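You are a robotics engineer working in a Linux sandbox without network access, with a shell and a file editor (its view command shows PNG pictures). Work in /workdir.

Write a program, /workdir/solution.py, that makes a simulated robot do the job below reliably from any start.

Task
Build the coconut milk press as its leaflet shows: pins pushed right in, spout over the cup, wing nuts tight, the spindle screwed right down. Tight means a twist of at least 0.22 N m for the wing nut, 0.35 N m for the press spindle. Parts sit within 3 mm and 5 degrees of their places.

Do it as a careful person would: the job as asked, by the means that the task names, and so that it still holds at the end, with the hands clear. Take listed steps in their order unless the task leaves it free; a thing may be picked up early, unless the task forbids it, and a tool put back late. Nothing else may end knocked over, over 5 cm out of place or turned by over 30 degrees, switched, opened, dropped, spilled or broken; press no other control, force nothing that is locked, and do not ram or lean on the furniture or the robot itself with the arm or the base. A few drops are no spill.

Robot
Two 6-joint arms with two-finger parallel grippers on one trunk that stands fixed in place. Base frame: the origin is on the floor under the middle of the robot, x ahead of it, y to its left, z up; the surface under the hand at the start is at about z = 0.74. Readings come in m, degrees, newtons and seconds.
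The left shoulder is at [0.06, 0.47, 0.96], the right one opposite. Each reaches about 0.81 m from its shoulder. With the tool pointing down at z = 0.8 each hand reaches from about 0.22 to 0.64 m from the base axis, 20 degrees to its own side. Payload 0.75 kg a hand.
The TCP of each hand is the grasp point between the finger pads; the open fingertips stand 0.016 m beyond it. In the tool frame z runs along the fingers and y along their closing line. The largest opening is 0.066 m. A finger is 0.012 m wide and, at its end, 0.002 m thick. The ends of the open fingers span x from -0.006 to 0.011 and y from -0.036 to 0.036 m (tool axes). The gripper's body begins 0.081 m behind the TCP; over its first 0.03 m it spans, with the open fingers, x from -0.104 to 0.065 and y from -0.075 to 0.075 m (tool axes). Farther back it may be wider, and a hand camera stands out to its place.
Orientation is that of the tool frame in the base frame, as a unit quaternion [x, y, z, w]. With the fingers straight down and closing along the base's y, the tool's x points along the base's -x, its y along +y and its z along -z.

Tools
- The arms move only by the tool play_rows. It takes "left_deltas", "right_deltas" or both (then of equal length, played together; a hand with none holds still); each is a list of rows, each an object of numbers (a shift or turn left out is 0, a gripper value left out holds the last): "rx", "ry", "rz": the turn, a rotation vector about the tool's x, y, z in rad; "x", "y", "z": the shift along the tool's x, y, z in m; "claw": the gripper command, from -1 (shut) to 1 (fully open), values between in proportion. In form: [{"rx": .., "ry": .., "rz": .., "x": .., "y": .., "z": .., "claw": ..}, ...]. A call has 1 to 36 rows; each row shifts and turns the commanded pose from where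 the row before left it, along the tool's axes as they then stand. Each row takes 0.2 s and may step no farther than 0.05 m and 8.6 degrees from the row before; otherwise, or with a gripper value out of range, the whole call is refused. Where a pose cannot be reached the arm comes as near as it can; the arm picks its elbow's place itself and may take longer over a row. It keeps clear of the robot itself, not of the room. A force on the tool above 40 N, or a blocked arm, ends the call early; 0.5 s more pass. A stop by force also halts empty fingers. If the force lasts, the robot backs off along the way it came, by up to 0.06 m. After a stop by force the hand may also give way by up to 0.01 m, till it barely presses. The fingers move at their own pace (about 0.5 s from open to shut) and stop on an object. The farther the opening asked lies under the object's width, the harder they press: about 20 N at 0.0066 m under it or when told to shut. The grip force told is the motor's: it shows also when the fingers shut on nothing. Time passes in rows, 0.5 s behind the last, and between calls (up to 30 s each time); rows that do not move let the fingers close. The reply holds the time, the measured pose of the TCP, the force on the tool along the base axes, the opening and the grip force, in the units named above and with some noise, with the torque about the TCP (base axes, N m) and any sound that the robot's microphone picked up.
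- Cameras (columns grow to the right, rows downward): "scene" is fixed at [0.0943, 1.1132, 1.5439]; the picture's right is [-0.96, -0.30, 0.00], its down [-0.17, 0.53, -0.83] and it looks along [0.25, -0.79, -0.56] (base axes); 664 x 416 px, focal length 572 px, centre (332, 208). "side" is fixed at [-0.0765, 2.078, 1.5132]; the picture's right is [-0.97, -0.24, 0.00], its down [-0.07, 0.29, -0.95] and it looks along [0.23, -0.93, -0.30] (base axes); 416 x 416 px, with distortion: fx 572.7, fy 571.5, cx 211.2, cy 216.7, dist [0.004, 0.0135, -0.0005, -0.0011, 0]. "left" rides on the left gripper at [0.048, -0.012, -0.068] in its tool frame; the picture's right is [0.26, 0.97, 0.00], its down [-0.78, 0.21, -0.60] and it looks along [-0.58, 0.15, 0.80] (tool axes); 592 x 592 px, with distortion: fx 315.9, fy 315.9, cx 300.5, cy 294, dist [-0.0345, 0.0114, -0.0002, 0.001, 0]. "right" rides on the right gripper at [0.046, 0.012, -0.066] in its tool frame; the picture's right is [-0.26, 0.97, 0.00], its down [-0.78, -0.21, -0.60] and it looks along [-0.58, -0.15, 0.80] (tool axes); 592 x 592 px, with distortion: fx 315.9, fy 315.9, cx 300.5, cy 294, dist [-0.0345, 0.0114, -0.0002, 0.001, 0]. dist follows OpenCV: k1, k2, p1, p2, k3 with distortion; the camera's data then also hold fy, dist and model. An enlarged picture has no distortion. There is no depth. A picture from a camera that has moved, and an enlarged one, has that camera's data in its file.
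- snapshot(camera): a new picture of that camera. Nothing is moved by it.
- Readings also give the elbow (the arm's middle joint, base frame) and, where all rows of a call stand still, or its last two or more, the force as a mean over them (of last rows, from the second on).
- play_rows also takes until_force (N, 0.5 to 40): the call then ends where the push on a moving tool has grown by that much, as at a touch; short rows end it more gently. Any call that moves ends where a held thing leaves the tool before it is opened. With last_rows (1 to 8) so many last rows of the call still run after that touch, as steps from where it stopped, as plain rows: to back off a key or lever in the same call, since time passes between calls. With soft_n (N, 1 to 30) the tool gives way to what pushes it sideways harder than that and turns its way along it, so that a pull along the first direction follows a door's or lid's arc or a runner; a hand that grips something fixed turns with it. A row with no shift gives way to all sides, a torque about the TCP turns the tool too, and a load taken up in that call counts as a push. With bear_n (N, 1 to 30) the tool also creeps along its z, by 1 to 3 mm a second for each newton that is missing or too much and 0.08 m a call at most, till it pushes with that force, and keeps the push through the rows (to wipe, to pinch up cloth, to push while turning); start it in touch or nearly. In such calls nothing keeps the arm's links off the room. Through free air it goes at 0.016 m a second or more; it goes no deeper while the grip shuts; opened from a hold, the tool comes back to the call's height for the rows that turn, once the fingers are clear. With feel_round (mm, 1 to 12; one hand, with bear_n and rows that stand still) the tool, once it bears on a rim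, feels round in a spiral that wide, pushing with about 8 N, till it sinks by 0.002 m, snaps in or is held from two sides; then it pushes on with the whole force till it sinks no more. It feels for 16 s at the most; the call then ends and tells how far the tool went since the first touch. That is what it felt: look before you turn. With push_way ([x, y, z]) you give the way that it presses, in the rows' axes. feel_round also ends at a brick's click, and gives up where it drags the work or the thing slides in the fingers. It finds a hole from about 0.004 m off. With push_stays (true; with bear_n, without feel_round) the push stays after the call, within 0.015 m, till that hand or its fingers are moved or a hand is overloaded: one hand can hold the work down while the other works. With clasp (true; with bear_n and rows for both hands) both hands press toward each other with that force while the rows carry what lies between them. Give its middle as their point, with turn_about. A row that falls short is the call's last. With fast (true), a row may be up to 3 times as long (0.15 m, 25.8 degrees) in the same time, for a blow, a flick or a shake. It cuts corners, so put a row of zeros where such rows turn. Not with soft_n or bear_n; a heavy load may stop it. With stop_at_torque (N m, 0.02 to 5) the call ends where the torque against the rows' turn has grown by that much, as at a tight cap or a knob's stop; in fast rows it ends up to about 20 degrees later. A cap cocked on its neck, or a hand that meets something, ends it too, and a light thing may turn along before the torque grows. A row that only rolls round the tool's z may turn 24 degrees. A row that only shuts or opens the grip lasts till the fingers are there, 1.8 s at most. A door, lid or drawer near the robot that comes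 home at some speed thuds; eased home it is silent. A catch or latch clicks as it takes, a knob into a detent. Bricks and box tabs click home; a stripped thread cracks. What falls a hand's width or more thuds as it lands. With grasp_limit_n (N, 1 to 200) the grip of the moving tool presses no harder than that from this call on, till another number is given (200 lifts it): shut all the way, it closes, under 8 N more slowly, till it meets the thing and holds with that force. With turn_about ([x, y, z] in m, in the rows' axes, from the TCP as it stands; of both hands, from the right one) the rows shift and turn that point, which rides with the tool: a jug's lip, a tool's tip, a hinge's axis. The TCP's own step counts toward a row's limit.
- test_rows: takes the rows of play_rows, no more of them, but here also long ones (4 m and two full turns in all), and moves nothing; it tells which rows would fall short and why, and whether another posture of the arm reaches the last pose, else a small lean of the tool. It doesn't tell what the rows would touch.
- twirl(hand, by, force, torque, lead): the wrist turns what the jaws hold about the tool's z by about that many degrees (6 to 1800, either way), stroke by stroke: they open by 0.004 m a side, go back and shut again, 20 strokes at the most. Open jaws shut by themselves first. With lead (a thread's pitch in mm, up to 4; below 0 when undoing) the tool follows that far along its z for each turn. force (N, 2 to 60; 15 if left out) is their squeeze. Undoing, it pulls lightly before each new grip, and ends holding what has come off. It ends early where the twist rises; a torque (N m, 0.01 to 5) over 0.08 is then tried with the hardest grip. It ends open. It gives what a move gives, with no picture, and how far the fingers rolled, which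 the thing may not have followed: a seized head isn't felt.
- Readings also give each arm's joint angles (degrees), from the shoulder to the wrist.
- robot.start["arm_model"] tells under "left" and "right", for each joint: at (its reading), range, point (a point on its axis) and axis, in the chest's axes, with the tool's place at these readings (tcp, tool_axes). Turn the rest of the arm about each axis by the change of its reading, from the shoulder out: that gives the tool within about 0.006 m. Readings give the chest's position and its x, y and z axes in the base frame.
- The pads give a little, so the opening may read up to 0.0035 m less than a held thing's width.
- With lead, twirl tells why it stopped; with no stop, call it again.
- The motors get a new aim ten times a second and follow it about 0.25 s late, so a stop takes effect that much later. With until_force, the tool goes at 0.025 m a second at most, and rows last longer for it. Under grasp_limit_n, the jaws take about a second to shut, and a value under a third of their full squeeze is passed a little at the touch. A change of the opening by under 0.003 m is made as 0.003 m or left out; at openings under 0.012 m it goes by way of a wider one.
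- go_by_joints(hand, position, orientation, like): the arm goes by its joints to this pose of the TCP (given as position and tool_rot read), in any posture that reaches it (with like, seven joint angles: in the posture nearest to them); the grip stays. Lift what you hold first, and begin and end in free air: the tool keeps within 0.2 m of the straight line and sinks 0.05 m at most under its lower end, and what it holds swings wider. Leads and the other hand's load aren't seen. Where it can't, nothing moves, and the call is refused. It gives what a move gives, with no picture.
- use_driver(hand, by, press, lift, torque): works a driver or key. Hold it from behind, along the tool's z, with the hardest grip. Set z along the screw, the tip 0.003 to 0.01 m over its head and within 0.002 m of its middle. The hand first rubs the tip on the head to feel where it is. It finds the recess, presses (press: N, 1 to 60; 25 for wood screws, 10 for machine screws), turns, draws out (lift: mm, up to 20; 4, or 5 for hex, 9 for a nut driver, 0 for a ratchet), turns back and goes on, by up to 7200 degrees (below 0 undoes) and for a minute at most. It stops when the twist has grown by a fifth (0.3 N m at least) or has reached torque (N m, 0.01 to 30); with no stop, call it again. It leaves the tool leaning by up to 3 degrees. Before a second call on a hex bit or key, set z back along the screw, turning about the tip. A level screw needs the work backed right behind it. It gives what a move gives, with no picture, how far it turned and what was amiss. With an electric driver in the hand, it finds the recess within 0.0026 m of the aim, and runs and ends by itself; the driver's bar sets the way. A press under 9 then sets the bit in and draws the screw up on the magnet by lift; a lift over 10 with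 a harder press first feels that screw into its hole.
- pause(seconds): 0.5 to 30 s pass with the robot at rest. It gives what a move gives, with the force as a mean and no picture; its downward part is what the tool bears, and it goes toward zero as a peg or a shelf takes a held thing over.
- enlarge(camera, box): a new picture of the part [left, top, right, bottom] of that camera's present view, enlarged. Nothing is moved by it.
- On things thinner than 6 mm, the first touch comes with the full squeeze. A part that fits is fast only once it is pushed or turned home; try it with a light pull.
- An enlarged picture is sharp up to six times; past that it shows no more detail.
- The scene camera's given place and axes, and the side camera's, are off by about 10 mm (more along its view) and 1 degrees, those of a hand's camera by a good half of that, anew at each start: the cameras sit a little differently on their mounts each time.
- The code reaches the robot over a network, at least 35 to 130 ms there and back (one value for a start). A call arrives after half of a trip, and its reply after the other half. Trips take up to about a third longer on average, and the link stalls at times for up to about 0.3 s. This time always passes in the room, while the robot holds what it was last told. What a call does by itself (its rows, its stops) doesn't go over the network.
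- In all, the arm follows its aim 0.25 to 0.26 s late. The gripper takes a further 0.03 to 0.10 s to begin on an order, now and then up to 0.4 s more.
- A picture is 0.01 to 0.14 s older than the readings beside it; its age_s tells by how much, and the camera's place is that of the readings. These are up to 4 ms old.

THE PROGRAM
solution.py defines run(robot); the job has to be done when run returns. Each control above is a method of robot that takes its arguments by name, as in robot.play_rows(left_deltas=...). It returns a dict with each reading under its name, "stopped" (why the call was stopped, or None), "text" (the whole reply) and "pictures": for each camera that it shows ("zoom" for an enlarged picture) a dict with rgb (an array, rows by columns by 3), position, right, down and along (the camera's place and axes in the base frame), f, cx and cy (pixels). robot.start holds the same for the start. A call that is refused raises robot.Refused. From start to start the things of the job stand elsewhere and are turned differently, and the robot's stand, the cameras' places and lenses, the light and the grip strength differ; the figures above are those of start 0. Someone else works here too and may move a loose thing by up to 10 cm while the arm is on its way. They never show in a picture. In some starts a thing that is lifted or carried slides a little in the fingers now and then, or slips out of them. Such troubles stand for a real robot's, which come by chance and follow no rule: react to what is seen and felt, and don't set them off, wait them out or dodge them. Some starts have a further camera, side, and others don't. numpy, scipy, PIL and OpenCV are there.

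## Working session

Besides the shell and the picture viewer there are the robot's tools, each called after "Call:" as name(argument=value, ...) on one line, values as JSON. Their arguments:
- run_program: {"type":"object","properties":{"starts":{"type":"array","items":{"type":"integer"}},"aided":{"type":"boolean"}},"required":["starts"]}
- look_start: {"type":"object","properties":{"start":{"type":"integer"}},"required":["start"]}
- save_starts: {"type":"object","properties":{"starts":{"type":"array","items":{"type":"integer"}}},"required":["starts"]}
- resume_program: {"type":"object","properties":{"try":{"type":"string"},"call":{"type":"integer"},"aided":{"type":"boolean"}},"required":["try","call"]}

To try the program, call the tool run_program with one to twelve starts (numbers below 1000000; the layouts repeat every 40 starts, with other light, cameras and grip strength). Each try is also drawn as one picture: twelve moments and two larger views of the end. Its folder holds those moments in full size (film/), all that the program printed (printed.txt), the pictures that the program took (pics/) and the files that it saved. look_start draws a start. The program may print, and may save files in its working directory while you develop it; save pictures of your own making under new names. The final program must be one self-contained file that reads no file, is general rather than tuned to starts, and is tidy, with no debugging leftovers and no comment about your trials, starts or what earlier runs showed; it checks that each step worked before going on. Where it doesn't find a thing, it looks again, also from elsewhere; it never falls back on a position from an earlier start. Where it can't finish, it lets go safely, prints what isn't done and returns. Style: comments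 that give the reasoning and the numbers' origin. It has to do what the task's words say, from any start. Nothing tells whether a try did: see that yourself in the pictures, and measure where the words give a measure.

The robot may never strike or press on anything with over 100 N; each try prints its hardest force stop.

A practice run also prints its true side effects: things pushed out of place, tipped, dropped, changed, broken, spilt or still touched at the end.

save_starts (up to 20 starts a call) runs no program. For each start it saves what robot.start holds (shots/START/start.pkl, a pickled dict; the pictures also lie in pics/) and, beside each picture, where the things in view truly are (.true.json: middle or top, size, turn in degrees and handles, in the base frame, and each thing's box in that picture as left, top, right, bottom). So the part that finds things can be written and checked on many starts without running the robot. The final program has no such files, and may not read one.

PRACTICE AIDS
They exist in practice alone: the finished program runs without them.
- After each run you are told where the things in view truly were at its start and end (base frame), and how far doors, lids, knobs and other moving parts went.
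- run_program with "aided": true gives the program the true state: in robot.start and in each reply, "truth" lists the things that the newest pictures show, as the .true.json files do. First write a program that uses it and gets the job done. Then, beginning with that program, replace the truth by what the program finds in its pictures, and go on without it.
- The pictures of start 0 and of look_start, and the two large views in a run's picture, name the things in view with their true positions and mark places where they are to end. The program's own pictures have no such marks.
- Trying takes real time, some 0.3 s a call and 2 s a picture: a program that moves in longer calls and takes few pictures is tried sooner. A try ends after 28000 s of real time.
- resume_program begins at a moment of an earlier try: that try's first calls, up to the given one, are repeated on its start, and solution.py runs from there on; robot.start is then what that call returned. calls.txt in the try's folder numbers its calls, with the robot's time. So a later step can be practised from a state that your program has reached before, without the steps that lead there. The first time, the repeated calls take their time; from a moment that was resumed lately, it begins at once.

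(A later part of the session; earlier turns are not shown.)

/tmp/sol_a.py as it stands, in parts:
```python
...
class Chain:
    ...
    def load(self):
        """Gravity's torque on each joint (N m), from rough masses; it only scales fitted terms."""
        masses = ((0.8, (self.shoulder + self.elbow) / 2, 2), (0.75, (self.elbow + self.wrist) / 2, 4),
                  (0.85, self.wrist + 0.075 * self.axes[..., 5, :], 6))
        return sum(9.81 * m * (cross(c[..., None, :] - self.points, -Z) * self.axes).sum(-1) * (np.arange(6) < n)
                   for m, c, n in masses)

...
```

```bash
cd /workdir; export OMP_NUM_THREADS=1; cat > /tmp/d.py <<'E'
import pickle,sys,numpy as np
np.set_printoptions(precision=1,suppress=True,linewidth=220)
d=pickle.load(open(f'/workdir/runs/{sys.argv[1]}/data.pkl','rb'))
k=int(sys.argv[2]); a,b=int(sys.argv[3]),int(sys.argv[4])
for c,m,arms in d:
    if a<=c<=b and m!='enlarge':
        aim,q,f,mo=arms[k]; print(c,m[:6],np.degrees(aim),np.degrees(q),np.degrees(aim-q),f)
E
python /tmp/d.py 037_start30 0 345 410; sed -n 192,235p runs/037_start30/log.txt | grep "v[0-9]" | cut -c1-170
```

```text
345 play_r [ -40.7   26.5  131.7 -146.4   27.8   91.1] [ -44.4   27.7  132.8 -145.6   27.8   91.4] [ 3.7 -1.2 -1.1 -0.8  0.  -0.3] [-13.5  -0.1   1.6]
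346 play_r [ -40.6   26.4  131.6 -146.4   27.7   91. ] [ -44.4   27.6  132.7 -145.5   27.5   91.3] [ 3.8 -1.1 -1.1 -0.9  0.2 -0.3] [-12.9  -0.1   2.6]
347 play_r [ -40.6   26.4  131.5 -146.3   27.7   91. ] [ -44.4   27.5  132.7 -145.4   27.4   91.1] [ 3.7 -1.1 -1.2 -0.9  0.3 -0.1] [-14.5   0.4   0.7]
348 play_r [ -40.7   26.3  131.5 -146.3   27.6   90.9] [ -43.8   27.1  132.6 -145.4   27.1   90.5] [ 3.1 -0.8 -1.1 -0.9  0.5  0.4] [-12.1   1.6   2.7]
350 play_r [ -45.5   25.3  134.3 -149.    28.    92.8] [ -44.5   26.9  133.4 -149.7   27.8   92.9] [-1.  -1.6  0.9  0.7  0.2 -0.1] [11.5 -6.  -8.6]
351 play_r [ -44.1   26.2  132.9 -149.2   27.9   92.6] [ -44.4   26.8  133.4 -149.3   27.7   92.8] [ 0.3 -0.7 -0.5  0.1  0.2 -0.2] [-1.6  1.6  0.2]
352 play_r [ -44.1   26.2  132.9 -149.2   27.9   92.6] [ -44.4   26.8  133.3 -149.2   27.6   92.8] [ 0.3 -0.7 -0.4  0.   0.3 -0.2] [-2.4  1.6  2.8]
353 play_r [ -44.1   26.2  132.9 -149.2   27.9   92.6] [ -44.4   26.8  133.3 -149.2   27.6   92.8] [ 0.3 -0.7 -0.4  0.   0.3 -0.2] [-2.1  3.   0.7]
355 play_r [ -46.    25.   134.9 -152.3   28.4   94.8] [ -45.    26.5  134.1 -153.1   28.2   94.9] [-1.  -1.5  0.7  0.8  0.2 -0.1] [ 9.6 -6.9 -8.7]
356 play_r [ -50.    27.4  136.2 -169.6   32.3  109.4] [ -48.8   27.6  135.7 -170.1   31.8  109.1] [-1.2 -0.2  0.5  0.5  0.5  0.3] [ 7.4 -3.7 -0.1]
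358 play_r [ -50.    27.4  136.2 -169.6   32.3  109.4] [ -48.9   27.7  135.8 -170.6   32.1  109.3] [-1.1 -0.3  0.4  1.   0.2  0.1] [ 8.  -2.3 -0.7]
360 play_r [ -50.    27.4  136.2 -169.6   32.3  109.4] [ -48.9   27.7  135.8 -170.6   32.2  109.3] [-1.1 -0.3  0.4  1.   0.1  0.1] [ 8.7 -2.2 -0.2]
363 play_r [ -50.    27.4  136.2 -169.6   32.3  109.4] [ -48.9   27.7  135.8 -170.6   32.2  109.3] [-1.1 -0.3  0.4  1.   0.1  0.1] [ 7.9 -1.7 -0.1]
364 play_r [ -50.    27.4  136.2 -169.6   32.3  109.4] [ -48.9   27.7  135.8 -170.6   32.2  109.3] [-1.1 -0.3  0.3  1.   0.1  0.1] [ 7.8 -1.4  0.1]
365 play_r [ -50.    27.4  136.2 -169.6   32.3  109.4] [ -49.    27.7  135.8 -170.7   32.2  109.4] [-1.1 -0.3  0.3  1.1  0.1 -0. ] [ 7.8 -1.7 -1.1]
366 play_r [ -50.    27.4  136.2 -169.6   32.3  109.4] [ -49.    27.7  135.8 -170.7   32.2  109.4] [-1.1 -0.3  0.3  1.1  0.1 -0. ] [ 8.1 -1.9 -1.4]
367 play_r [ -49.    27.6  135.5 -147.3   32.8  109.7] [ -49.7   28.   135.9 -147.5   32.4  109.7] [ 0.7 -0.4 -0.4  0.2  0.4 -0. ] [-2.5  1.5  1.9]
368 play_r [ -49.5   27.6  136.2 -126.1   33.3  109.9] [ -49.8   28.1  136.1 -126.9   33.   110.1] [ 0.3 -0.5  0.1  0.7  0.3 -0.2] [-0.6 -0.3 -0.3]
369 play_r [ -49.8   27.7  136.8 -106.1   34.2  110.4] [ -49.8   28.1  136.2 -124.4   33.   109.7] [ 0.  -0.4  0.6 18.3  1.3  0.7] [ 0.3  0.4 -0.2]
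370 play_r [ -49.8   27.6  136.9 -103.6   34.3  110. ] [ -49.8   28.1  136.2 -124.4   33.   109.7] [ 0.  -0.4  0.7 20.8  1.3  0.3] [ 0.  -0.2 -0.5]
371 play_r [ -49.8   27.6  136.9 -103.6   34.3  110. ] [ -49.8   28.   136.2 -124.3   32.7  110.3] [-0.  -0.4  0.7 20.7  1.6 -0.3] [-1.8  2.1  1.1]
372 play_r [ -49.6   27.4  137.  -103.5   34.   110.6] [ -49.9   27.8  136.1 -124.8   32.4  111.2] [ 0.3 -0.4  0.9 21.3  1.6 -0.6] [-1.3  1.   0.7]
373 play_r [ -50.2   27.6  136.6 -104.    33.8  111.5] [ -50.1   28.   136.  -125.7   32.3  112.3] [-0.1 -0.4  0.7 21.7  1.5 -0.8] [-1.   3.   2.9]
374 play_r [ -50.4   27.6  136.5 -104.9   33.7  112.5] [ -50.1   28.   135.9 -126.1   32.3  112.9] [-0.3 -0.4  0.6 21.2  1.4 -0.4] [-1.2  2.6  1.4]
375 play_r [ -50.4   27.3  136.4 -105.3   33.7  113.1] [ -50.1   28.   135.8 -126.6   32.1  114. ] [-0.3 -0.7  0.6 21.3  1.6 -0.9] [-0.5  3.2  0.5]
376 play_r [ -50.4   27.1  136.3 -105.8   33.5  114.1] [ -50.1   28.1  135.5 -126.6   31.7  114.6] [-0.3 -1.   0.8 20.8  1.8 -0.5] [-0.7  0.6 -1.3]
377 play_r [ -50.4   27.1  136.  -105.8   33.1  114.7] [ -50.1   28.   135.4 -126.6   31.5  115.2] [-0.3 -0.9  0.6 20.8  1.6 -0.5] [-1.   1.5 -0.3]
378 play_r [ -49.8   27.2  136.4 -105.6   32.9  115.1] [ -50.1   27.5  135.3 -126.6   30.6  116.1] [ 0.2 -0.3  1.1 20.9  2.2 -1. ] [-1.6 -0.8  1.9]
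379 play_r [ -49.7   26.8  134.8 -126.1   30.7  115.8] [ -49.3   27.5  134.4 -147.7   28.8  118.2] [-0.4 -0.7  0.5 21.6  1.9 -2.4] [-1.7  1.9  1.8]
380 play_r [ -49.7   26.8  134.8 -126.1   30.7  115.8] [ -49.3   27.5  134.4 -148.1   28.8  118.4] [-0.4 -0.7  0.5 22.   1.9 -2.6] [-1.6  0.8  1.2]
381 play_r [ -49.7   26.8  134.8 -126.1   30.7  115.8] [ -49.3   27.5  134.3 -148.1   28.8  118.4] [-0.4 -0.7  0.5 22.   1.9 -2.6] [-1.6  0.7  0.9]
383 play_r [ -49.    26.8  133.8 -147.7   28.7  118.1] [ -49.9   27.5  134.  -169.3   27.9  122.4] [ 0.9 -0.7 -0.2 21.6  0.8 -4.3] [-8.5  1.8  2. ]
384 play_r [ -49.5   20.1  134.3 -166.5   22.5  119.5] [ -50.9   27.4  134.  -173.6   27.4  122.8] [ 1.4 -7.3  0.3  7.1 -4.9 -3.3] [-14.9  -0.6   0.5]
386 play_r [-37.   47.   72.  -21.5  33.4  40.6] [-32.   50.2  73.3 -24.7  29.6  39.9] [-5.1 -3.2 -1.2  3.2  3.9  0.7] [-0.6  0.9  3.8]
388 play_r [-34.9  44.3  83.1 -59.3  21.7  81.1] [-29.4  49.2  83.4 -69.7  18.7  87.8] [-5.4 -4.9 -0.3 10.4  2.9 -6.7] [ 6.7 -1.9 -1.4]
389 play_r [-34.9  46.1  82.3 -62.2  21.1  84.2] [-28.9  49.7  83.4 -75.7  17.9  94.3] [ -6.   -3.6  -1.2  13.5   3.1 -10.1] [-0.6  3.5  4.7]
390 play_r [-35.5  45.5  82.1 -61.6  21.7  83.6] [-30.5  49.7  83.1 -74.   18.9  92.6] [-4.9 -4.2 -1.  12.4  2.7 -9. ] [-0.4  0.   1.3]
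391 play_r [-36.1  44.9  82.5 -61.   22.3  83. ] [-30.8  49.6  83.1 -72.3  19.3  90.6] [-5.3 -4.7 -0.7 11.3  2.9 -7.6] [1.4 0.1 1. ]
392 play_r [-36.7  44.3  82.7 -60.4  22.9  82.4] [-31.4  49.3  83.7 -72.2  20.   91. ] [-5.2 -5.  -1.  11.8  2.8 -8.6] [ 3.9 -1.4 -2.3]
393 play_r [-36.7  47.1  81.8 -62.8  22.4  85. ] [-30.5  50.3  82.2 -74.1  19.5  92.8] [-6.2 -3.2 -0.3 11.3  2.9 -7.8] [-3.1  5.3  8.2]
394 play_r [-31.9  47.3  81.4 -71.8  21.2  90.7] [-27.5  50.9  82.9 -86.8  18.9 102.4] [ -4.4  -3.6  -1.5  15.    2.3 -11.7] [ 1.5 -0.5  3.4]
395 play_r [-31.9  47.3  81.4 -71.8  21.2  90.7] [-27.5  51.   83.  -87.   18.9 102.4] [ -4.4  -3.7  -1.5  15.2   2.3 -11.7] [ 0.6 -0.5  2.5]
396 play_r [-26.7  39.4  92.4 -88.2  22.1 105.5] [ -22.5   44.8   94.5 -104.7   21.1  118.8] [ -4.2  -5.4  -2.2  16.5   1.  -13.3] [ 6.6 -3.9 -5.2]
397 play_r [-32.7  32.3  78.3 -10.9  36.2 137.7] [-26.9  35.9  83.2 -13.4  31.  136.4] [-5.8 -3.6 -4.9  2.5  5.2  1.3] [-0.5 -0.1 -4.3]
399 play_r [-32.7  32.3  78.3 -10.9  36.2 137.7] [-27.   35.8  83.1 -12.9  30.5 136.4] [-5.7 -3.5 -4.8  2.   5.6  1.3] [ 3.3 -0.7 -3.1]
400 play_r [-20.2  55.9  54.9 -44.   59.7  90.9] [-15.1  57.5  61.5 -48.8  54.2  95.2] [-5.  -1.6 -6.7  4.8  5.5 -4.3] [-8.7  1.7  2.2]
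402 play_r [-20.2  55.9  54.9 -44.   59.7  90.9] [-15.1  57.7  61.2 -48.9  54.2  94.7] [-5.1 -1.8 -6.4  4.9  5.4 -3.8] [-6.4  1.5  2.3]
403 play_r [-22.5  59.1  50.8 -41.6  59.2  87.5] [-17.   60.6  57.6 -46.6  53.4  91.3] [-5.4 -1.5 -6.8  5.   5.8 -3.8] [-9.5  3.2  3.2]
404 play_r [-23.1  59.6  50.2 -41.   59.8  86.9] [-17.3  61.5  55.8 -45.3  54.4  89.3] [-5.8 -1.8 -5.6  4.3  5.4 -2.4] [-10.1   3.7   5.5]
405 play_r [-23.7  59.6  49.6 -40.4  60.4  87.1] [-17.9  61.8  54.9 -44.5  55.1  89.3] [-5.8 -2.2 -5.3  4.1  5.3 -2.2] [-10.1   2.9   2.8]
406 play_r [-24.3  58.2  49.  -39.9  61.   87.3] [-18.6  61.5  55.  -44.2  55.4  89.6] [-5.7 -3.3 -5.9  4.3  5.6 -2.3] [ 3.6 -1.4 -3.7]
407 play_r [-24.9  58.5  48.4 -39.7  61.6  87.4] [-19.1  61.5  54.6 -43.9  55.9  89.7] [-5.7 -3.  -6.2  4.2  5.7 -2.3] [ 0.1  0.2 -3.1]
408 play_r [-26.2  63.   44.9 -39.6  60.8  86.1] [-18.9  64.4  49.8 -43.6  56.2  88.2] [-7.3 -1.3 -4.9  4.   4.7 -2.1] [-12.2   8.9  11. ]
409 play_r [-26.8  63.3  44.3 -39.7  61.2  86.3] [-19.   64.7  49.1 -43.5  56.   88. ] [-7.8 -1.4 -4.8  3.8  5.2 -1.7] [-5.2  7.6  8.9]
410 play_r [-27.4  63.5  43.9 -39.8  61.6  86.6] [-19.2  65.1  48.4 -43.5  56.4  88.3] [-8.1 -1.6 -4.6  3.7  5.2 -1.7] [-9.1  8.7  8.3]
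   v73 hover 0.77 [-0.86 -1.44  1.02 -0.31  1.3  -0.47]
   v74 hold 0.77 share 0.81 [-0.13  0.96  0.37 -0.33 -1.06 -0.06]
   v75 hold 0.80 share 0.81 [ 0.03 -0.19  0.78  0.1  -2.2  -0.53]
  v76 close pin 0.85 [316.16 -21.3  759.62] tilt 91
   v77 hover 0.74 [-0.92  1.15 -1.56  0.51 -1.47 -0.32]
   v78 hold 0.82 share 0.70 [ 1.   -0.19  1.16 -0.84 -0.6  -0.19]
   v79 hold 0.70 share 0.70 [ 0.36 -0.15 -0.17  0.35 -1.26  0.61]
      v80 left base 0.70 share 0.13 [ 0.08  1.1   0.35 -0.1  -0.18 -0.09]
      v80 left pin 0.72 share 0.70 [ 0.02 -0.04 -0.02 -0.25  0.04  0.08]
      v81 right base 0.71 share 0.16 [ 0.47 -0.79 -0.72 -0.26 -0.04  0.06]
      v81 right pin 0.57 share 0.62 [-0.78  0.08  0.83  0.04 -0.16  0.12]
   v82 hold 0.77 share 0.68 [-0.07 -0.68 -0.75  0.49  1.5  -1.8 ]
   v83 hold 0.71 share 0.67 [-0.49 -0.88 -0.69 -0.84  3.72 -3.12]
      v84 left base 0.71 share 0.09 [-0.52  0.66 -0.09  0.06 -0.01  0.25]
      v84 left pin 0.67 share 0.66 [ 0.72 -1.5  -1.51  0.27  2.99 -3.3 ]
      v85 right base 0.71 share 0.16 [ 0.33 -1.03  0.29 -0.3   0.45  0.18]
      v85 right pin 0.80 share 0.65 [-0.71 -0.44  0.67  0.17  0.19 -2.76]
      v86 right base 0.81 share 0.17 [ 0.85 -1.81  0.12 -0.19 -0.26  0.02]
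      v86 right pin 0.75 share 0.61 [ 0.34  0.52 -0.55  0.66  0.95  0.37]
      v87 right base 0.82 share 0.17 [ 0.54 -1.78 -0.27 -0.19 -0.14  0.01]
      v87 right pin 0.76 share 0.61 [ 0.3   0.21 -0.29  0.22  0.61  0.29]
```

```bash
cd /workdir; export OMP_NUM_THREADS=1; n=$(grep -n "checkpoint survey" runs/037_start27/log.txt | cut -d: -f1); sed -n "$n,+125p" runs/037_start27/log.txt | cut -c1-170
```

```text
== checkpoint survey call 78 t 186
## tow
tow 58.19946145495704 ('left', array([-0.12, -0.02,  0.02]), array([0.39, 0.1 ]), np.float64(12.502576405390034), ['pin'])
   v38 hover 0.73 [-2.29  0.91  1.57 -0.66 -0.4  -0.42]
   width 50.0 of 50.6 [-0.9   1.39 -0.71  0.16  0.18 -0.37]
   v39 hold 0.85 share 0.93 [ 0.13 -1.9  -0.82 -0.03  0.15 -0.53]
   v40 hold 0.71 share 0.94 [ 0.01 -0.09 -0.05  0.23  0.15 -0.37]
  v41 close pin 0.80 [406.56 -71.41 756.87] tilt 93
   put down 0.80 [-0.02  1.64  1.27  0.58  2.61 -1.19]
tow 58.19946145495704 ('left', array([-0.12, -0.02,  0.02]), array([0.39, 0.1 ]), np.float64(12.502576405390034), [])
   v42 hover 0.65 [ 0.19  0.35 -0.25  0.01 -0.3   0.03]
   width 4.9 of 3.0 [-1.52  0.87 -1.87  0.19  0.11 -0.54]
   pull 0/31 drag 7 stalls 0 [-0.57 -0.11  0.39] [14.32  3.88  2.64] w 4.8
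   pull 2/31 drag 10 stalls 0 [-0.25 -0.13  0.66] [15.9   4.46 -0.4 ] w 4.8
   pull 2/31 drag 10 stalls 0 [-1.62 -1.16  0.68] [17.86  4.15  0.61] w 4.8
   pull 6/31 drag 13 stalls 0 [-0.37 -1.02  1.15] [16.01  4.94 -0.11] w 4.6
   pull 9/31 drag 13 stalls 0 [ 0.39 -0.72  1.11] [16.54  4.24 -1.27] w 4.6
   pull 11/31 drag 13 stalls 0 [-0.31 -1.14  1.01] [16.47  5.15 -0.08] w 4.6
   pull 13/31 drag 13 stalls 0 [ 0.08 -1.02  1.08] [17.01  5.42  0.81] w 4.6
   pull 16/31 drag 13 stalls 0 [-0.02 -0.85  1.34] [13.24  5.53  0.91] w 4.3
   pull 16/31 drag 13 stalls 0 [-0.01 -0.84  1.4 ] [17.89  6.28  2.72] w 4.4
   pull 18/31 drag 16 stalls 0 [ 1.49 -0.26  1.2 ] [13.87 11.79  8.67] w 4.3
   pull 18/31 drag 16 stalls 0 [ 1.62 -0.17  1.21] [14.49 12.56  8.61] w 4.4
   pull 18/31 drag 19 stalls 0 [ 1.69 -0.17  1.23] [15.27 13.78  9.31] w 4.4
   pull 18/31 drag 22 stalls 0 [ 1.29 -0.67  1.08] [16.19 11.27 11.83] w 4.4
   pull 20/31 drag 11 stalls 1 [-8.13 10.28 -0.71] [22.34 -3.87  0.83] w 5.4
   STOP 121 stopped in row 4 (left hand): the force on the tool passed its limit at 40 N (the readings are from after the 
left score 0.61 [ 1.15 -0.33 -0.3  -0.14 -0.41 -1.75]
right score 0.63 [ 0.33  1.8   2.05  0.1  -0.17 -0.14]
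left score 0.59 [-1.97 -2.59  0.41 -0.44 -0.1  -0.05]
tow 21.421168003590314 ('left', array([0.04, 0.02, 0.05]), array([0.39, 0.09]), np.float64(11.015858431890777), [])
   v46 hover 0.10 [ 0.27 -0.84  0.14 -0.69  0.5  -0.87]
!! 
Trouble: the base isn't where it was seen.
left score 0.12 [ -1.48 -22.17   1.27  -0.56  -0.09  -7.76]
right score 0.70 [75.02 41.17 -0.47 -0.   -0.08 -0.65]
right score 0.77 [ 0.63 -3.64  0.26 -0.16 -0.02 -0.09]
left score 0.68 [-0.29 -1.67  0.78 -0.5  -0.07 -0.09]
tow 58.93545646955249 ('left', array([-0.04,  0.  ,  0.05]), array([0.39, 0.1 ]), np.float64(12.113775265841044), [])
   v51 hover 0.72 [-0.41 -0.23  0.21 -0.06 -0.33 -0.12]
   width 20.2 of 21.5 [-0.04  1.35 -0.73  0.24  0.11 -0.34]
   pull 1/31 drag 7 stalls 0 [-0.18  1.93  0.03] [18.41  0.64 -0.31] w 20.4
   pull 2/31 drag 9 stalls 0 [-0.17  2.39  0.14] [18.67  2.32  0.07] w 20.2
   pull 3/31 drag 10 stalls 0 [-3.09  1.69 -0.06] [17.23  4.85  0.93] w 20.4
   pull 5/31 drag 12 stalls 0 [-1.94  2.76  0.01] [17.65  5.15  1.49] w 20.4
   pull 8/31 drag 12 stalls 0 [-0.6   3.44  0.16] [15.    6.98  1.21] w 20.4
   pull 10/31 drag 12 stalls 0 [-1.43  3.09  0.02] [17.56  5.54  1.57] w 20.4
   pull 12/31 drag 12 stalls 0 [-3.01  2.57  0.1 ] [17.12  5.4   1.21] w 20.6
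   pull 14/31 drag 12 stalls 0 [-2.61  2.63  0.04] [16.88  6.57  1.2 ] w 20.6
   pull 16/31 drag 12 stalls 0 [-0.32  3.37 -0.02] [16.19  7.44  1.62] w 20.6
   pull 17/31 drag 12 stalls 0 [-1.46  2.62 -0.16] [17.73  5.87  2.17] w 20.2
   pull 20/31 drag 13 stalls 0 [-0.1   3.37 -0.02] [16.18  6.88  1.37] w 20.6
   pull 21/31 drag 13 stalls 0 [-0.22  2.91  0.09] [17.62  6.42  2.54] w 20.4
   pull 23/31 drag 15 stalls 0 [-2.88  1.48 -0.15] [15.47  6.9   1.2 ] w 20.7
   pull 24/31 drag 15 stalls 0 [-2.16  1.71  0.23] [16.71  7.51  4.18] w 20.6
   pull 24/31 drag 16 stalls 0 [-2.26  1.71  0.22] [16.9  8.3  2.6] w 20.6
   pull 26/31 drag 19 stalls 0 [-2.48  1.28  0.14] [13.26  8.38  1.8 ] w 20.6
   pull 26/31 drag 19 stalls 0 [-2.48  1.28  0.14] [12.8  8.7  1. ] w 20.4
   pull 26/31 drag 22 stalls 0 [-2.57  1.28  0.13] [12.75  8.52  1.79] w 20.4
left score 0.67 [-0.87 -0.71  0.54 -0.29  0.01  1.57]
right score 0.75 [ 0.63 -3.11 -0.39  0.01 -0.11 -0.09]
left score 0.71 [-0.1   0.7   0.31 -0.15  0.04 -0.04]
tow 15.524934425788501 ('left', array([0.04, 0.  , 0.05]), array([0.39, 0.1 ]), np.float64(11.125438319740534), [])
   v55 hover 0.69 [ 0.16  0.54  0.43 -0.06 -0.2  -0.05]
   width 20.2 of 21.5 [ 1.1   1.16 -0.69 -0.17 -0.18  0.43]
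   pull 0/7 drag 7 stalls 0 [-0.4   0.07  0.1 ] [13.09  3.42  1.83] w 20.2
   pull 0/7 drag 10 stalls 0 [-0.64 -0.31 -0.01] [10.49 10.08  3.68] w 20.2
   pull 0/7 drag 13 stalls 0 [-1.44 -1.02  0.01] [12.   11.22  4.56] w 20.2
   pull 2/7 drag 16 stalls 0 [0.51 1.35 0.24] [ 9.76 12.28  5.19] w 20.2
   pull 2/7 drag 16 stalls 0 [0.51 1.35 0.24] [10.42 13.12  6.02] w 20.2
   pull 2/7 drag 19 stalls 0 [0.59 1.37 0.22] [13.5  11.54  6.5 ] w 20.2
   pull 2/7 drag 22 stalls 0 [0.62 1.51 0.16] [14.57 10.86  8.16] w 20.2
left score 0.77 [ 0.33 -0.68  0.   -0.02 -0.41  0.56]
right score 0.71 [ 1.23 -0.01  0.08  0.38 -0.16 -0.05]
left score 0.67 [ 0.69  0.09  0.48 -0.15 -0.61 -0.23]
tow 14.246760966891292 ('right', array([ 0.  , -0.08,  0.03]), array([0.39, 0.1 ]), np.float64(11.61321494862098), [])
   v59 hover 0.73 [ 1.37  1.32  0.8   0.11 -0.07 -0.02]
   width 36.4 of 36.3 [ 0.02  0.08 -0.68  0.14 -0.   -0.04]
   pull 4/7 drag 7 stalls 0 [-0.06 -0.39  0.36] [12.87 12.98 -8.23] w 36.4
   pull 6/7 drag 7 stalls 0 [-0.73 -0.32  0.69] [12.52 12.54 -8.52] w 36.4
right score 0.74 [-0.29  0.56  0.45 -0.12 -0.15  0.41]
left score 0.67 [ 1.15  1.28  1.17 -0.08 -0.46 -0.1 ]
right score 0.75 [ 2.67 -2.    0.2   0.04 -0.46 -0.05]
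tow 11.555582282084583 None
== checkpoint tow call 222 t 474
## cup
cup plan 0.01 True ('left', array([ 0.,  0., 26.]), 54, 10, 10, array([0.3 , 0.09, 0.75])) 0.1s
   v63 hover 0.82 [-0.64  2.87 -0.44  0.53 -0.08  0.01]
   width 53.0 of 54.0 [ 0.34 -0.44  0.36  0.01 -0.2   0.07]
   v64 hold 0.72 share 0.98 [-0.15  0.11 -0.25 -0.21  0.17  0.02]
   v65 hold 0.70 share 0.97 [-0.11 -0.37  1.87 -4.52 -0.99 -0.12]
      v66 left base 0.58 share 0.10 [-0.02  2.21  0.6   0.04 -0.08 -0.05]
      v66 left cup 0.27 share 0.98 [-0.89  0.46  1.79  1.45  1.87  0.19]
     doubt 2.01 [-0.77  0.63  0.02]
      v67 right base 0.81 share 0.14 [ 0.46 -3.01 -0.08 -0.31  0.05 -0.12]
      v67 right cup 0.23 share 0.52 [-1.17  0.56 -0.76  4.88  1.66  0.06]
     doubt 2.01 [-0.77  0.63  0.02]
      v68 right base 0.80 share 0.13 [ 0.3  -2.94 -0.01 -0.27  0.04 -0.08]
      v68 right cup 0.24 share 0.53 [-1.19  0.42 -0.74  4.88  1.96  0.08]
     doubt 2.01 [-0.77  0.63  0.02]
      v69 right base 0.80 share 0.13 [ 0.38 -2.87  0.01 -0.23  0.01 -0.09]
      v69 right cup 0.23 share 0.51 [-1.18  0.75 -0.49  5.62  2.71  0.11]
   lined up, doubt 2.00 [-15.58 -44.04  -2.5   -2.64   0.1   -1.12]
!! 
Trouble: the cup doesn't show in the hand.
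   v70 hold 0.64 share 0.88 [-5.79  4.52  9.96 -0.38 -1.92 -0.39]
   v71 hold 0.72 share 1.00 [-0.13 -0.3   1.46  1.56 -0.34 -0.01]
      v72 left base 0.77 share 0.04 [-0.48  0.18  0.41 -0.    0.03 -0.03]
      v72 left cup 0.29 share 0.93 [-5.82  3.76  1.16 -0.89 -3.91 -1.09]
     doubt 1.66 [-0.92  0.4   0.07]
      v73 right base 0.80 share 0.27 [ 1.98 -3.56 -0.59 -0.2  -0.01  0.  ]
      v73 right cup 0.82 share 0.38 [-8.51  6.25 -0.26  5.13 -3.05 -2.06]
     doubt 1.17 [-0.27 -0.94  0.2 ]
      v74 right base 0.55 share 0.19 [ 1.78 -2.68 -2.6   0.32  0.1   0.08]
      v74 right cup 0.75 share 0.81 [-1.01  3.23 -1.02 -0.1  -0.74 -0.95]
     doubt 0.41 [-0.63 -0.74  0.23]
      v75 right base 0.55 share 0.19 [ 2.01 -2.35 -2.64  0.23  0.25 -0.16]
      v75 right cup 0.78 share 0.80 [-1.59 -0.09  0.72  0.03 -0.71  0.96]
   lined up, doubt 0.35 [-14.05 -56.65  -3.5   -7.58   4.45  -0.45]
      F 0 short 3.2 [-11.41 -57.26] [ 4.3 10.9  6.9]
   STOP 264 stopped in row 2 (left hand): the held thing left the tool; the commanded pose is now the measured one
!! 
Trouble: the left arm stopped: stopped in row 2 (left hand): the held thing left the tool; the commanded pose is now the measured one.
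   v76 hold 0.48 share 0.07 [ -9.32   3.33  -5.13 -10.46  -8.19   2.23]
   v77 hold 0.55 share 0.86 [-10.62   5.12 -34.34  -1.43  -2.14  -0.48]
   v78 hold 0.20 share 0.17 [ -1.62  -0.9    2.57  -4.1  -11.5   -2.11]
```

```bash
cd /workdir; export OMP_NUM_THREADS=1; python /tmp/d.py 037_start27 0 222 266; python /tmp/d.py 037_start27 1 222 240 | tail -4; dev/mo q1 037_start27 64 65 66 67 72 74 75 77
```

```text
223 play_r [-84.9  13.3  72.4  26.4  90.1 157.1] [-84.4  12.9  76.7  27.7  87.9 158.4] [-0.5  0.4 -4.4 -1.3  2.2 -1.3] [-0.2 -1.  -2.2]
224 play_r [  2.7  22.6 107.   -1.3  59.9  13.6] [  2.4  25.2 101.3  -0.1  61.8  14.7] [ 0.4 -2.6  5.6 -1.2 -1.9 -1.1] [1.  0.1 1.9]
226 play_r [  3.   24.7 108.9  -0.4  55.8  13.2] [  2.7  27.3 103.1   0.3  58.1  14.5] [ 0.3 -2.6  5.9 -0.7 -2.3 -1.3] [ 0.4 -0.1  2.1]
227 play_r [  3.6  23.8 109.5  -0.   55.2  13.4] [  3.3  27.3 103.5   0.8  57.6  14. ] [ 0.3 -3.6  6.  -0.8 -2.4 -0.6] [ 1.8 -0.1 -2. ]
228 play_r [  4.   23.2 110.1   0.1  54.7  13.8] [  3.7  27.2 104.1   0.9  57.1  14.3] [ 0.3 -4.1  6.1 -0.8 -2.4 -0.5] [ 4.1  0.4 -3.2]
229 play_r [  4.1  22.6 110.7   0.1  54.5  14.1] [  3.8  26.5 104.9   0.9  56.7  15. ] [ 0.3 -4.   5.9 -0.8 -2.2 -0.9] [ 3.3 -0.1 -2.2]
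230 play_r [  4.1  22.4 111.3   0.1  54.6  13.9] [  4.   26.3 105.3   0.8  56.8  14.7] [ 0.1 -3.9  6.  -0.7 -2.3 -0.8] [ 5.1 -0.6 -2.1]
231 play_r [  4.3  25.7 112.6   0.2  50.8  13.8] [  4.1  28.2 106.7   0.8  53.1  14.7] [ 0.2 -2.4  5.9 -0.5 -2.3 -0.9] [1.9 0.3 2.4]
232 play_r [  4.1  26.  113.2   0.4  50.8  13.7] [  4.2  28.5 107.3   1.2  53.1  14.7] [-0.1 -2.5  5.9 -0.7 -2.3 -1. ] [ 0.4 -0.6  2. ]
233 play_r [  3.9  26.  113.5   0.4  50.8  13.6] [  4.2  28.7 107.5   1.2  53.2  14.5] [-0.3 -2.6  6.  -0.8 -2.5 -0.9] [0.7 0.2 1. ]
234 play_r [  3.9  26.  113.5   0.4  50.8  13.6] [  4.1  28.7 107.7   1.1  53.3  14.7] [-0.3 -2.7  5.8 -0.8 -2.5 -1.1] [0.1 0.3 1.7]
235 play_r [  3.9  21.2 112.4   0.2  55.5  14.2] [  4.1  25.3 107.2   1.1  57.3  15.2] [-0.2 -4.1  5.2 -0.9 -1.8 -1. ] [ 0.8  0.1 -3.4]
237 play_r [  3.9  21.2 112.4   0.2  55.5  14.2] [  4.1  25.1 107.    1.1  57.4  15.2] [-0.2 -3.9  5.4 -0.9 -1.9 -1. ] [ 0.9  0.5 -3.4]
238 play_r [-58.6  23.9 111.5   2.   35.6 155. ] [-56.5  24.6 111.1   3.1  35.7 158.3] [-2.1 -0.7  0.4 -1.1 -0.2 -3.3] [-0.5 -0.5  3. ]
239 play_r [-59.   24.7 111.2   2.   34.8 154.9] [-56.5  25.5 111.8   3.9  34.1 157.7] [-2.4 -0.8 -0.6 -1.9  0.6 -2.8] [-1.9  5.   2. ]
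241 play_r [-56.5  20.8 117.2   2.8  32.6 157.5] [-54.2  22.9 116.4   4.1  32.5 160.1] [-2.3 -2.1  0.7 -1.3  0.  -2.6] [ 2.6 -4.1 -4.4]
242 play_r [-59.6  26.9 107.    3.4  41.3 153.7] [-55.1  27.5 107.9   6.2  41.6 156.3] [-4.5 -0.6 -0.9 -2.8 -0.2 -2.6] [ 0.  13.1  5.7]
244 play_r [-59.6  26.9 107.    3.4  41.3 153.7] [-55.1  27.6 107.7   6.3  41.6 156.2] [-4.5 -0.7 -0.7 -2.9 -0.2 -2.5] [ 2.6 12.7  5.3]
248 play_r [-55.1  24.5 113.2   5.6  39.2 155.3] [-53.2  26.7 112.2   7.3  39.  157.7] [-1.9 -2.2  1.  -1.7  0.2 -2.4] [ 2.5 -4.2 -3.6]
249 play_r [-53.2  19.  117.    5.7  41.4 158.1] [-51.1  21.4 116.8   7.7  40.8 160.2] [-2.1 -2.3  0.2 -2.   0.5 -2.1] [-0.4 -1.1 -4. ]
251 play_r [-53.2  19.  117.    5.7  41.4 158.1] [-51.   21.3 116.7   7.6  40.8 160.2] [-2.2 -2.3  0.3 -1.9  0.5 -2.1] [ 0.1 -0.2 -3. ]
252 play_r [-58.4  29.1 103.5   2.1  44.6 140.6] [-56.4  29.7 104.3   4.   44.  143.3] [-2.  -0.6 -0.8 -1.9  0.6 -2.7] [-2.4  4.2  2.3]
253 play_r [-58.7  29.8 103.6   2.2  43.9 140.3] [-56.5  30.6 104.2   4.1  43.4 142.9] [-2.2 -0.8 -0.6 -1.9  0.5 -2.6] [-2.7  4.1  1.7]
255 play_r [-56.5  25.9 109.7   3.2  41.6 142.5] [-54.8  28.1 108.9   5.2  41.2 144.2] [-1.7 -2.3  0.9 -2.   0.5 -1.7] [ 2.  -5.1 -2.1]
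256 play_r [-58.2  29.4 104.8   0.8  41.9 141.6] [-53.4  30.1 105.4   4.6  42.5 143.8] [-4.8 -0.7 -0.6 -3.8 -0.7 -2.2] [ 1.9 15.7  6.3]
258 play_r [-58.2  29.4 104.8   0.8  41.9 141.6] [-53.3  30.1 105.3   4.5  42.5 143.8] [-4.9 -0.7 -0.5 -3.7 -0.6 -2.2] [ 2.7 13.4  7.3]
260 play_r [-58.2  29.4 104.8   0.8  41.9 141.6] [-53.3  30.2 105.    4.5  42.4 143.8] [-5.  -0.8 -0.2 -3.7 -0.6 -2.2] [ 4.  11.7  6.7]
261 play_r [-58.2  29.4 104.8   0.8  41.9 141.6] [-53.2  30.2 105.    4.5  42.5 143.8] [-5.  -0.8 -0.2 -3.7 -0.6 -2.2] [ 4.3 10.9  6.9]
264 play_r [-55.3  31.8 102.9  -7.9  39.6 149.6] [-52.8  32.3 102.7  -5.5  40.5 151.5] [-2.6 -0.5  0.1 -2.4 -0.9 -1.9] [-0.6  1.5 -0.2]
265 play_r [-52.8  29.2 108.3  -6.2  38.1 150.6] [-53.   29.4 108.   -6.6  37.9 151. ] [ 0.2 -0.2  0.3  0.4  0.2 -0.4] [ 1.6 -1.8 -0.9]
266 play_r [-53.   21.8 112.8  -6.9  40.1 149.6] [-52.9  22.6 112.8  -6.8  39.7 149.5] [-0.  -0.8 -0.1 -0.1  0.5  0.1] [ 3.3 -3.1 -4.2]
235 play_r [ 98.   27.6  98.9 -72.3  64.5 -20.9] [ 98.3  27.9 100.  -72.2  64.3 -21. ] [-0.2 -0.3 -1.1 -0.1  0.2  0.1] [ 0.4 -1.3  0.4]
237 play_r [ -0.2 -27.6 110.2  -0.1  79.6  -0.2] [  0.6 -26.6 110.   -0.6  79.8  -0.2] [-0.8 -1.   0.2  0.5 -0.2 -0. ] [3.  1.4 2.5]
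238 play_r [ -0.2 -27.6 110.2  -0.1  79.6  -0.2] [  0.5 -26.6 110.2  -0.4  79.9  -0.2] [-0.7 -0.9  0.   0.3 -0.2 -0. ] [2.6 0.4 1.2]
239 play_r [ -0.2 -27.6 110.2  -0.1  79.6  -0.2] [  0.5 -26.7 110.2  -0.4  79.8  -0.2] [-0.7 -0.9 -0.   0.3 -0.2 -0. ] [2.2 1.  0.4]
```

```bash
cd /workdir; export OMP_NUM_THREADS=1; python /tmp/d.py 037_start27 0 112 222 | awk 'NR%1==0' | cut -c1-165 | sed -n '1,14p;40,75p'
```

```text
112 play_r [-56.1  31.8 102.7  -5.1  34.2   0.2] [-50.8  32.7 102.4  -3.1  34.    0.8] [-5.3 -0.9  0.3 -2.   0.2 -0.6] [16.5  5.2 -0.1]
113 play_r [-57.5  31.6 102.9  -4.6  34.   -2. ] [-51.8  32.5 102.7  -3.   33.7  -0.9] [-5.7 -0.9  0.2 -1.6  0.3 -1.1] [17.   5.4  0.8]
114 play_r [-58.5  31.5 103.1  -4.   34.   -4.3] [-53.4  32.4 102.9  -2.3  34.   -3.8] [-5.  -0.8  0.2 -1.7 -0.  -0.5] [13.2  5.5  0.9]
115 play_r [-60.1  31.4 103.3  -3.1  33.7  -7.6] [-53.7  32.3 103.2  -1.2  33.5  -6.8] [-6.4 -0.8  0.1 -2.   0.1 -0.8] [17.9  6.3  2.7]
116 play_r [-60.4  32.5 103.3  -3.7  33.8  -7.6] [-54.4  32.3 103.2  -1.4  33.5  -7.2] [-5.9  0.3  0.  -2.3  0.3 -0.4] [13.9 11.8  8.7]
117 play_r [-61.1  32.4 103.3  -3.2  33.7  -9.7] [-54.4  32.3 103.2  -1.2  33.5  -8.9] [-6.7  0.2  0.1 -2.   0.2 -0.8] [14.5 12.6  8.6]
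118 play_r [-61.1  32.5 103.3  -3.8  33.7  -9.7] [-54.4  32.3 103.1  -1.2  33.7  -9.5] [-6.7  0.2  0.2 -2.6 -0.  -0.2] [15.3 13.8  9.3]
119 play_r [-61.1  32.5 103.3  -4.3  33.7  -9.7] [-54.5  32.3 103.1  -1.4  33.6  -9.4] [-6.7  0.1  0.2 -2.9  0.  -0.3] [16.2 11.3 11.8]
120 play_r [-61.2  31.1 106.1  -2.2  35.8  -9.8] [-56.   31.4 105.   -0.2  34.8  -9.3] [-5.1 -0.3  1.1 -2.   1.  -0.5] [22.3 -3.9  0.8]
121 play_r [-62.   32.7 100.   -1.5  31.4 -11.7] [-56.5  32.3 103.3  -0.4  35.2 -11.6] [-5.5  0.4 -3.3 -1.1 -3.9 -0.1] [-5.7 34.7 28. ]
122 play_r [-56.6  31.5 102.8  -0.6  34.9 -11.5] [-56.5  32.3 103.3  -0.7  35.2 -11.6] [-0.1 -0.7 -0.5  0.1 -0.3  0.1] [-0.3 -0.5 -5.8]
123 play_r [-56.6  31.5 102.8  -0.6  34.9 -11.5] [-56.5  32.2 103.3  -0.1  35.1 -11.4] [-0.  -0.7 -0.5 -0.5 -0.2 -0.1] [ 0.9 -1.4 -3.7]
124 play_r [-56.9  24.4 104.1  -0.6  40.4 -11. ] [-56.9  25.  104.2   0.1  40.3 -11.4] [ 0.  -0.6 -0.1 -0.7  0.1  0.4] [ 3.8 -4.9 -3.8]
125 go_by_ [-56.9  24.4 104.1  -0.6  40.4 -11. ] [-56.9  25.  104.2   0.1  40.2 -11.4] [ 0.1 -0.6 -0.2 -0.7  0.2  0.4] [ 0.7 -0.2 -0.2]
160 play_r [ -51.3   34.6   88.1   -6.1   56.3 -147.8] [ -45.6   35.5   88.1   -3.8   56.  -147.3] [-5.7 -0.9  0.  -2.3  0.3 -0.5] [16.2  6.9  1.4]
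161 play_r [ -52.3   34.2   88.8   -6.1   55.9 -149.7] [ -46.1   35.4   88.3   -3.8   55.9 -148.6] [-6.2 -1.2  0.6 -2.3 -0.1 -1.1] [17.6  6.4  2.5]
162 play_r [ -52.8   34.1   89.1   -6.5   55.8 -150.3] [ -47.2   35.    89.1   -4.2   55.5 -149.8] [-5.6 -0.9  0.  -2.4  0.4 -0.5] [15.5  6.9  1.2]
163 play_r [ -54.    33.9   89.5   -6.5   55.6 -151.5] [ -47.6   34.8   89.3   -4.2   55.4 -150.4] [-6.4 -1.   0.2 -2.3  0.2 -1.1] [16.7  7.5  4.2]
164 play_r [ -54.4   33.8   89.7   -7.    55.5 -152.2] [ -47.6   34.8   89.3   -4.2   55.3 -150.5] [-6.7 -1.   0.3 -2.7  0.2 -1.7] [16.9  8.3  2.6]
165 play_r [ -54.4   33.9   89.7   -7.8   55.6 -152.2] [ -48.6   34.8   89.4   -4.4   55.6 -151.3] [-5.8 -0.9  0.3 -3.4  0.1 -0.9] [13.3  8.4  1.8]
166 play_r [ -55.3   33.6   90.    -7.8   55.4 -153.5] [ -48.6   34.8   89.4   -4.4   55.6 -151.3] [-6.8 -1.2  0.7 -3.4 -0.2 -2.2] [12.8  8.7  1. ]
167 play_r [ -55.3   33.6   90.1   -8.6   55.5 -153.5] [ -48.6   34.8   89.4   -4.4   55.6 -151.3] [-6.7 -1.2  0.7 -4.2 -0.1 -2.2] [12.8  8.5  1.8]
168 play_r [ -48.7   34.    89.    -4.5   55.3 -151.3] [ -48.6   35.1   88.7   -4.1   56.5 -150.2] [-0.  -1.2  0.4 -0.3 -1.2 -1.1] [-13.4   6.5   3.3]
169 play_r [ -48.7   34.    89.    -4.5   55.3 -151.3] [ -48.3   35.4   88.    -3.4   56.5 -149.3] [-0.4 -1.4  1.1 -1.1 -1.2 -2. ] [-8.8  4.2  2.3]
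170 play_r [ -48.1   29.6   85.4   -3.3   62.5 -149.4] [ -46.9   32.4   84.4   -1.9   63.1 -147.6] [-1.2 -2.8  1.  -1.5 -0.6 -1.8] [ 0.2 -0.9 -3.4]
171 play_r [-10.9  46.8  52.1 -47.8 108.6 -61.9] [-11.   52.5  41.3 -47.4 112.9 -65.2] [ 0.1 -5.8 10.8 -0.4 -4.4  3.3] [-11.6   0.9  -0.2]
173 play_r [-10.9  46.8  52.1 -47.8 108.6 -61.9] [-11.   52.6  41.  -47.5 113.  -65.2] [ 0.1 -5.9 11.1 -0.3 -4.5  3.3] [-8.7  2.1 -0.9]
175 play_r [ -6.6  22.3  92.7 -48.6  86.7 -22.6] [ -6.6  26.9  86.5 -46.9  89.2 -23.6] [ 0.1 -4.7  6.2 -1.7 -2.5  1. ] [ 7.  -0.9 -1.4]
177 play_r [ -6.6  22.3  92.7 -48.6  86.7 -22.6] [ -6.5  26.7  87.  -46.9  89.  -23. ] [-0.1 -4.4  5.6 -1.7 -2.3  0.4] [ 6.6 -0.8 -1.5]
178 play_r [ -41.4   38.5   71.8   -2.5   68.3 -144. ] [ -40.3   40.4   69.4   -1.4   69.6 -141.4] [-1.1 -1.9  2.4 -1.1 -1.3 -2.6] [-5.   5.5  1. ]
180 play_r [ -41.4   38.5   71.8   -2.5   68.3 -144. ] [ -40.3   40.4   69.4   -1.3   69.4 -141.8] [-1.1 -2.   2.4 -1.2 -1.1 -2.2] [-5.6  5.2  0.6]
181 play_r [ -41.4   40.1   73.9   -2.5   64.9 -144. ] [ -40.3   42.    70.8   -1.    66.1 -141.7] [-1.1 -1.9  3.2 -1.5 -1.3 -2.3] [ 1.  -0.2  1.4]
182 play_r [ -41.9   38.9   74.5   -3.1   64.3 -144.6] [ -40.6   41.9   71.9   -1.8   65.1 -142.7] [-1.3 -3.1  2.6 -1.3 -0.9 -1.9] [ 5.  -3.7 -2.5]
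183 play_r [ -42.2   38.3   75.1   -3.5   64.3 -145.2] [ -41.    41.4   72.6   -2.    65.2 -143.6] [-1.2 -3.2  2.6 -1.5 -0.9 -1.6] [ 6.1 -5.8 -2.4]
184 play_r [ -42.3   37.7   75.7   -3.7   64.3 -145.4] [ -41.    40.7   73.3   -2.4   65.2 -143.7] [-1.3 -3.1  2.4 -1.4 -0.8 -1.7] [ 6.  -5.6 -1.5]
185 play_r [ -42.4   37.5   76.2   -3.8   64.4 -145.5] [ -41.1   40.7   73.4   -2.4   65.5 -144. ] [-1.3 -3.2  2.7 -1.4 -1.2 -1.5] [ 5.7 -4.7 -1.9]
186 play_r [ -42.4   40.8   77.    -3.8   61.5 -145.4] [ -41.1   42.4   74.3   -2.3   62.6 -143.8] [-1.3 -1.6  2.6 -1.5 -1.2 -1.6] [ 1.2 -0.4  2.7]
187 play_r [ -42.4   40.9   77.3   -3.8   61.3 -145.5] [ -41.1   42.6   74.5   -2.2   62.5 -144. ] [-1.3 -1.7  2.8 -1.6 -1.2 -1.5] [ 2.3 -1.7  7.3]
188 play_r [ -42.4   40.9   77.3   -3.8   61.3 -145.5] [ -41.3   42.6   74.5   -2.4   62.8 -143.7] [-1.1 -1.7  2.7 -1.4 -1.5 -1.8] [-1.1  0.7  5.8]
189 play_r [ -47.    40.3   77.3   -6.1   61.7 -144.4] [ -41.3   42.3   75.1   -2.4   62.3 -143.4] [-5.7 -2.   2.2 -3.7 -0.5 -1. ] [13.1  3.4  1.8]
190 play_r [ -48.2   41.2   76.8   -7.1   61.8 -144.4] [ -41.3   42.3   75.1   -2.6   62.2 -143.2] [-6.9 -1.1  1.7 -4.5 -0.4 -1.2] [10.5 10.1  3.7]
191 play_r [ -48.8   41.2   76.8   -7.8   61.8 -144.5] [ -41.3   42.3   75.1   -3.    62.2 -142.8] [-7.5 -1.1  1.7 -4.8 -0.4 -1.7] [12.  11.2  4.6]
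192 play_r [ -48.7   41.2   76.8   -8.6   61.8 -144.6] [ -41.5   42.4   74.9   -3.7   62.7 -142.7] [-7.2 -1.2  1.9 -4.9 -0.8 -1.9] [ 9.8 12.3  5.2]
193 play_r [ -49.    41.2   76.8   -8.8   61.8 -144.2] [ -41.5   42.4   74.9   -3.7   62.7 -142.7] [-7.6 -1.2  1.9 -5.1 -0.9 -1.5] [10.4 13.1  6. ]
194 play_r [ -48.8   41.2   76.8   -9.5   61.8 -144.1] [ -41.4   42.4   74.9   -3.9   62.7 -142.5] [-7.4 -1.2  1.9 -5.6 -0.9 -1.6] [13.5 11.5  6.5]
195 play_r [ -48.5   41.2   76.8  -10.2   61.8 -144.2] [ -41.2   42.2   75.1   -4.4   62.3 -142.3] [-7.3 -1.1  1.7 -5.8 -0.6 -1.9] [14.6 10.9  8.2]
196 play_r [ -42.3   40.    77.3   -5.8   61.3 -143.8] [ -41.2   42.3   75.1   -4.4   62.4 -142.1] [-1.1 -2.3  2.2 -1.4 -1.  -1.7] [-4.2  2.4 -2.7]
197 play_r [ -42.3   40.    77.3   -5.8   61.3 -143.8] [ -41.2   42.3   75.    -4.4   62.7 -141.9] [-1.1 -2.3  2.3 -1.4 -1.3 -1.9] [-3.8  3.2 -1. ]
198 play_r [ -42.    35.5   74.7   -5.6   67.7 -143.6] [ -41.2   38.7   72.9   -4.3   68.5 -141.6] [-0.8 -3.2  1.8 -1.3 -0.8 -2. ] [ 1.  -1.9 -3.1]
199 play_r [ -54.8   25.7   58.6   -3.    94.4 -132. ] [ -53.9   27.9   59.4   -1.7   94.  -129.7] [-1.  -2.1 -0.8 -1.3  0.4 -2.3] [ 0.7 -0.2 -2.1]
```

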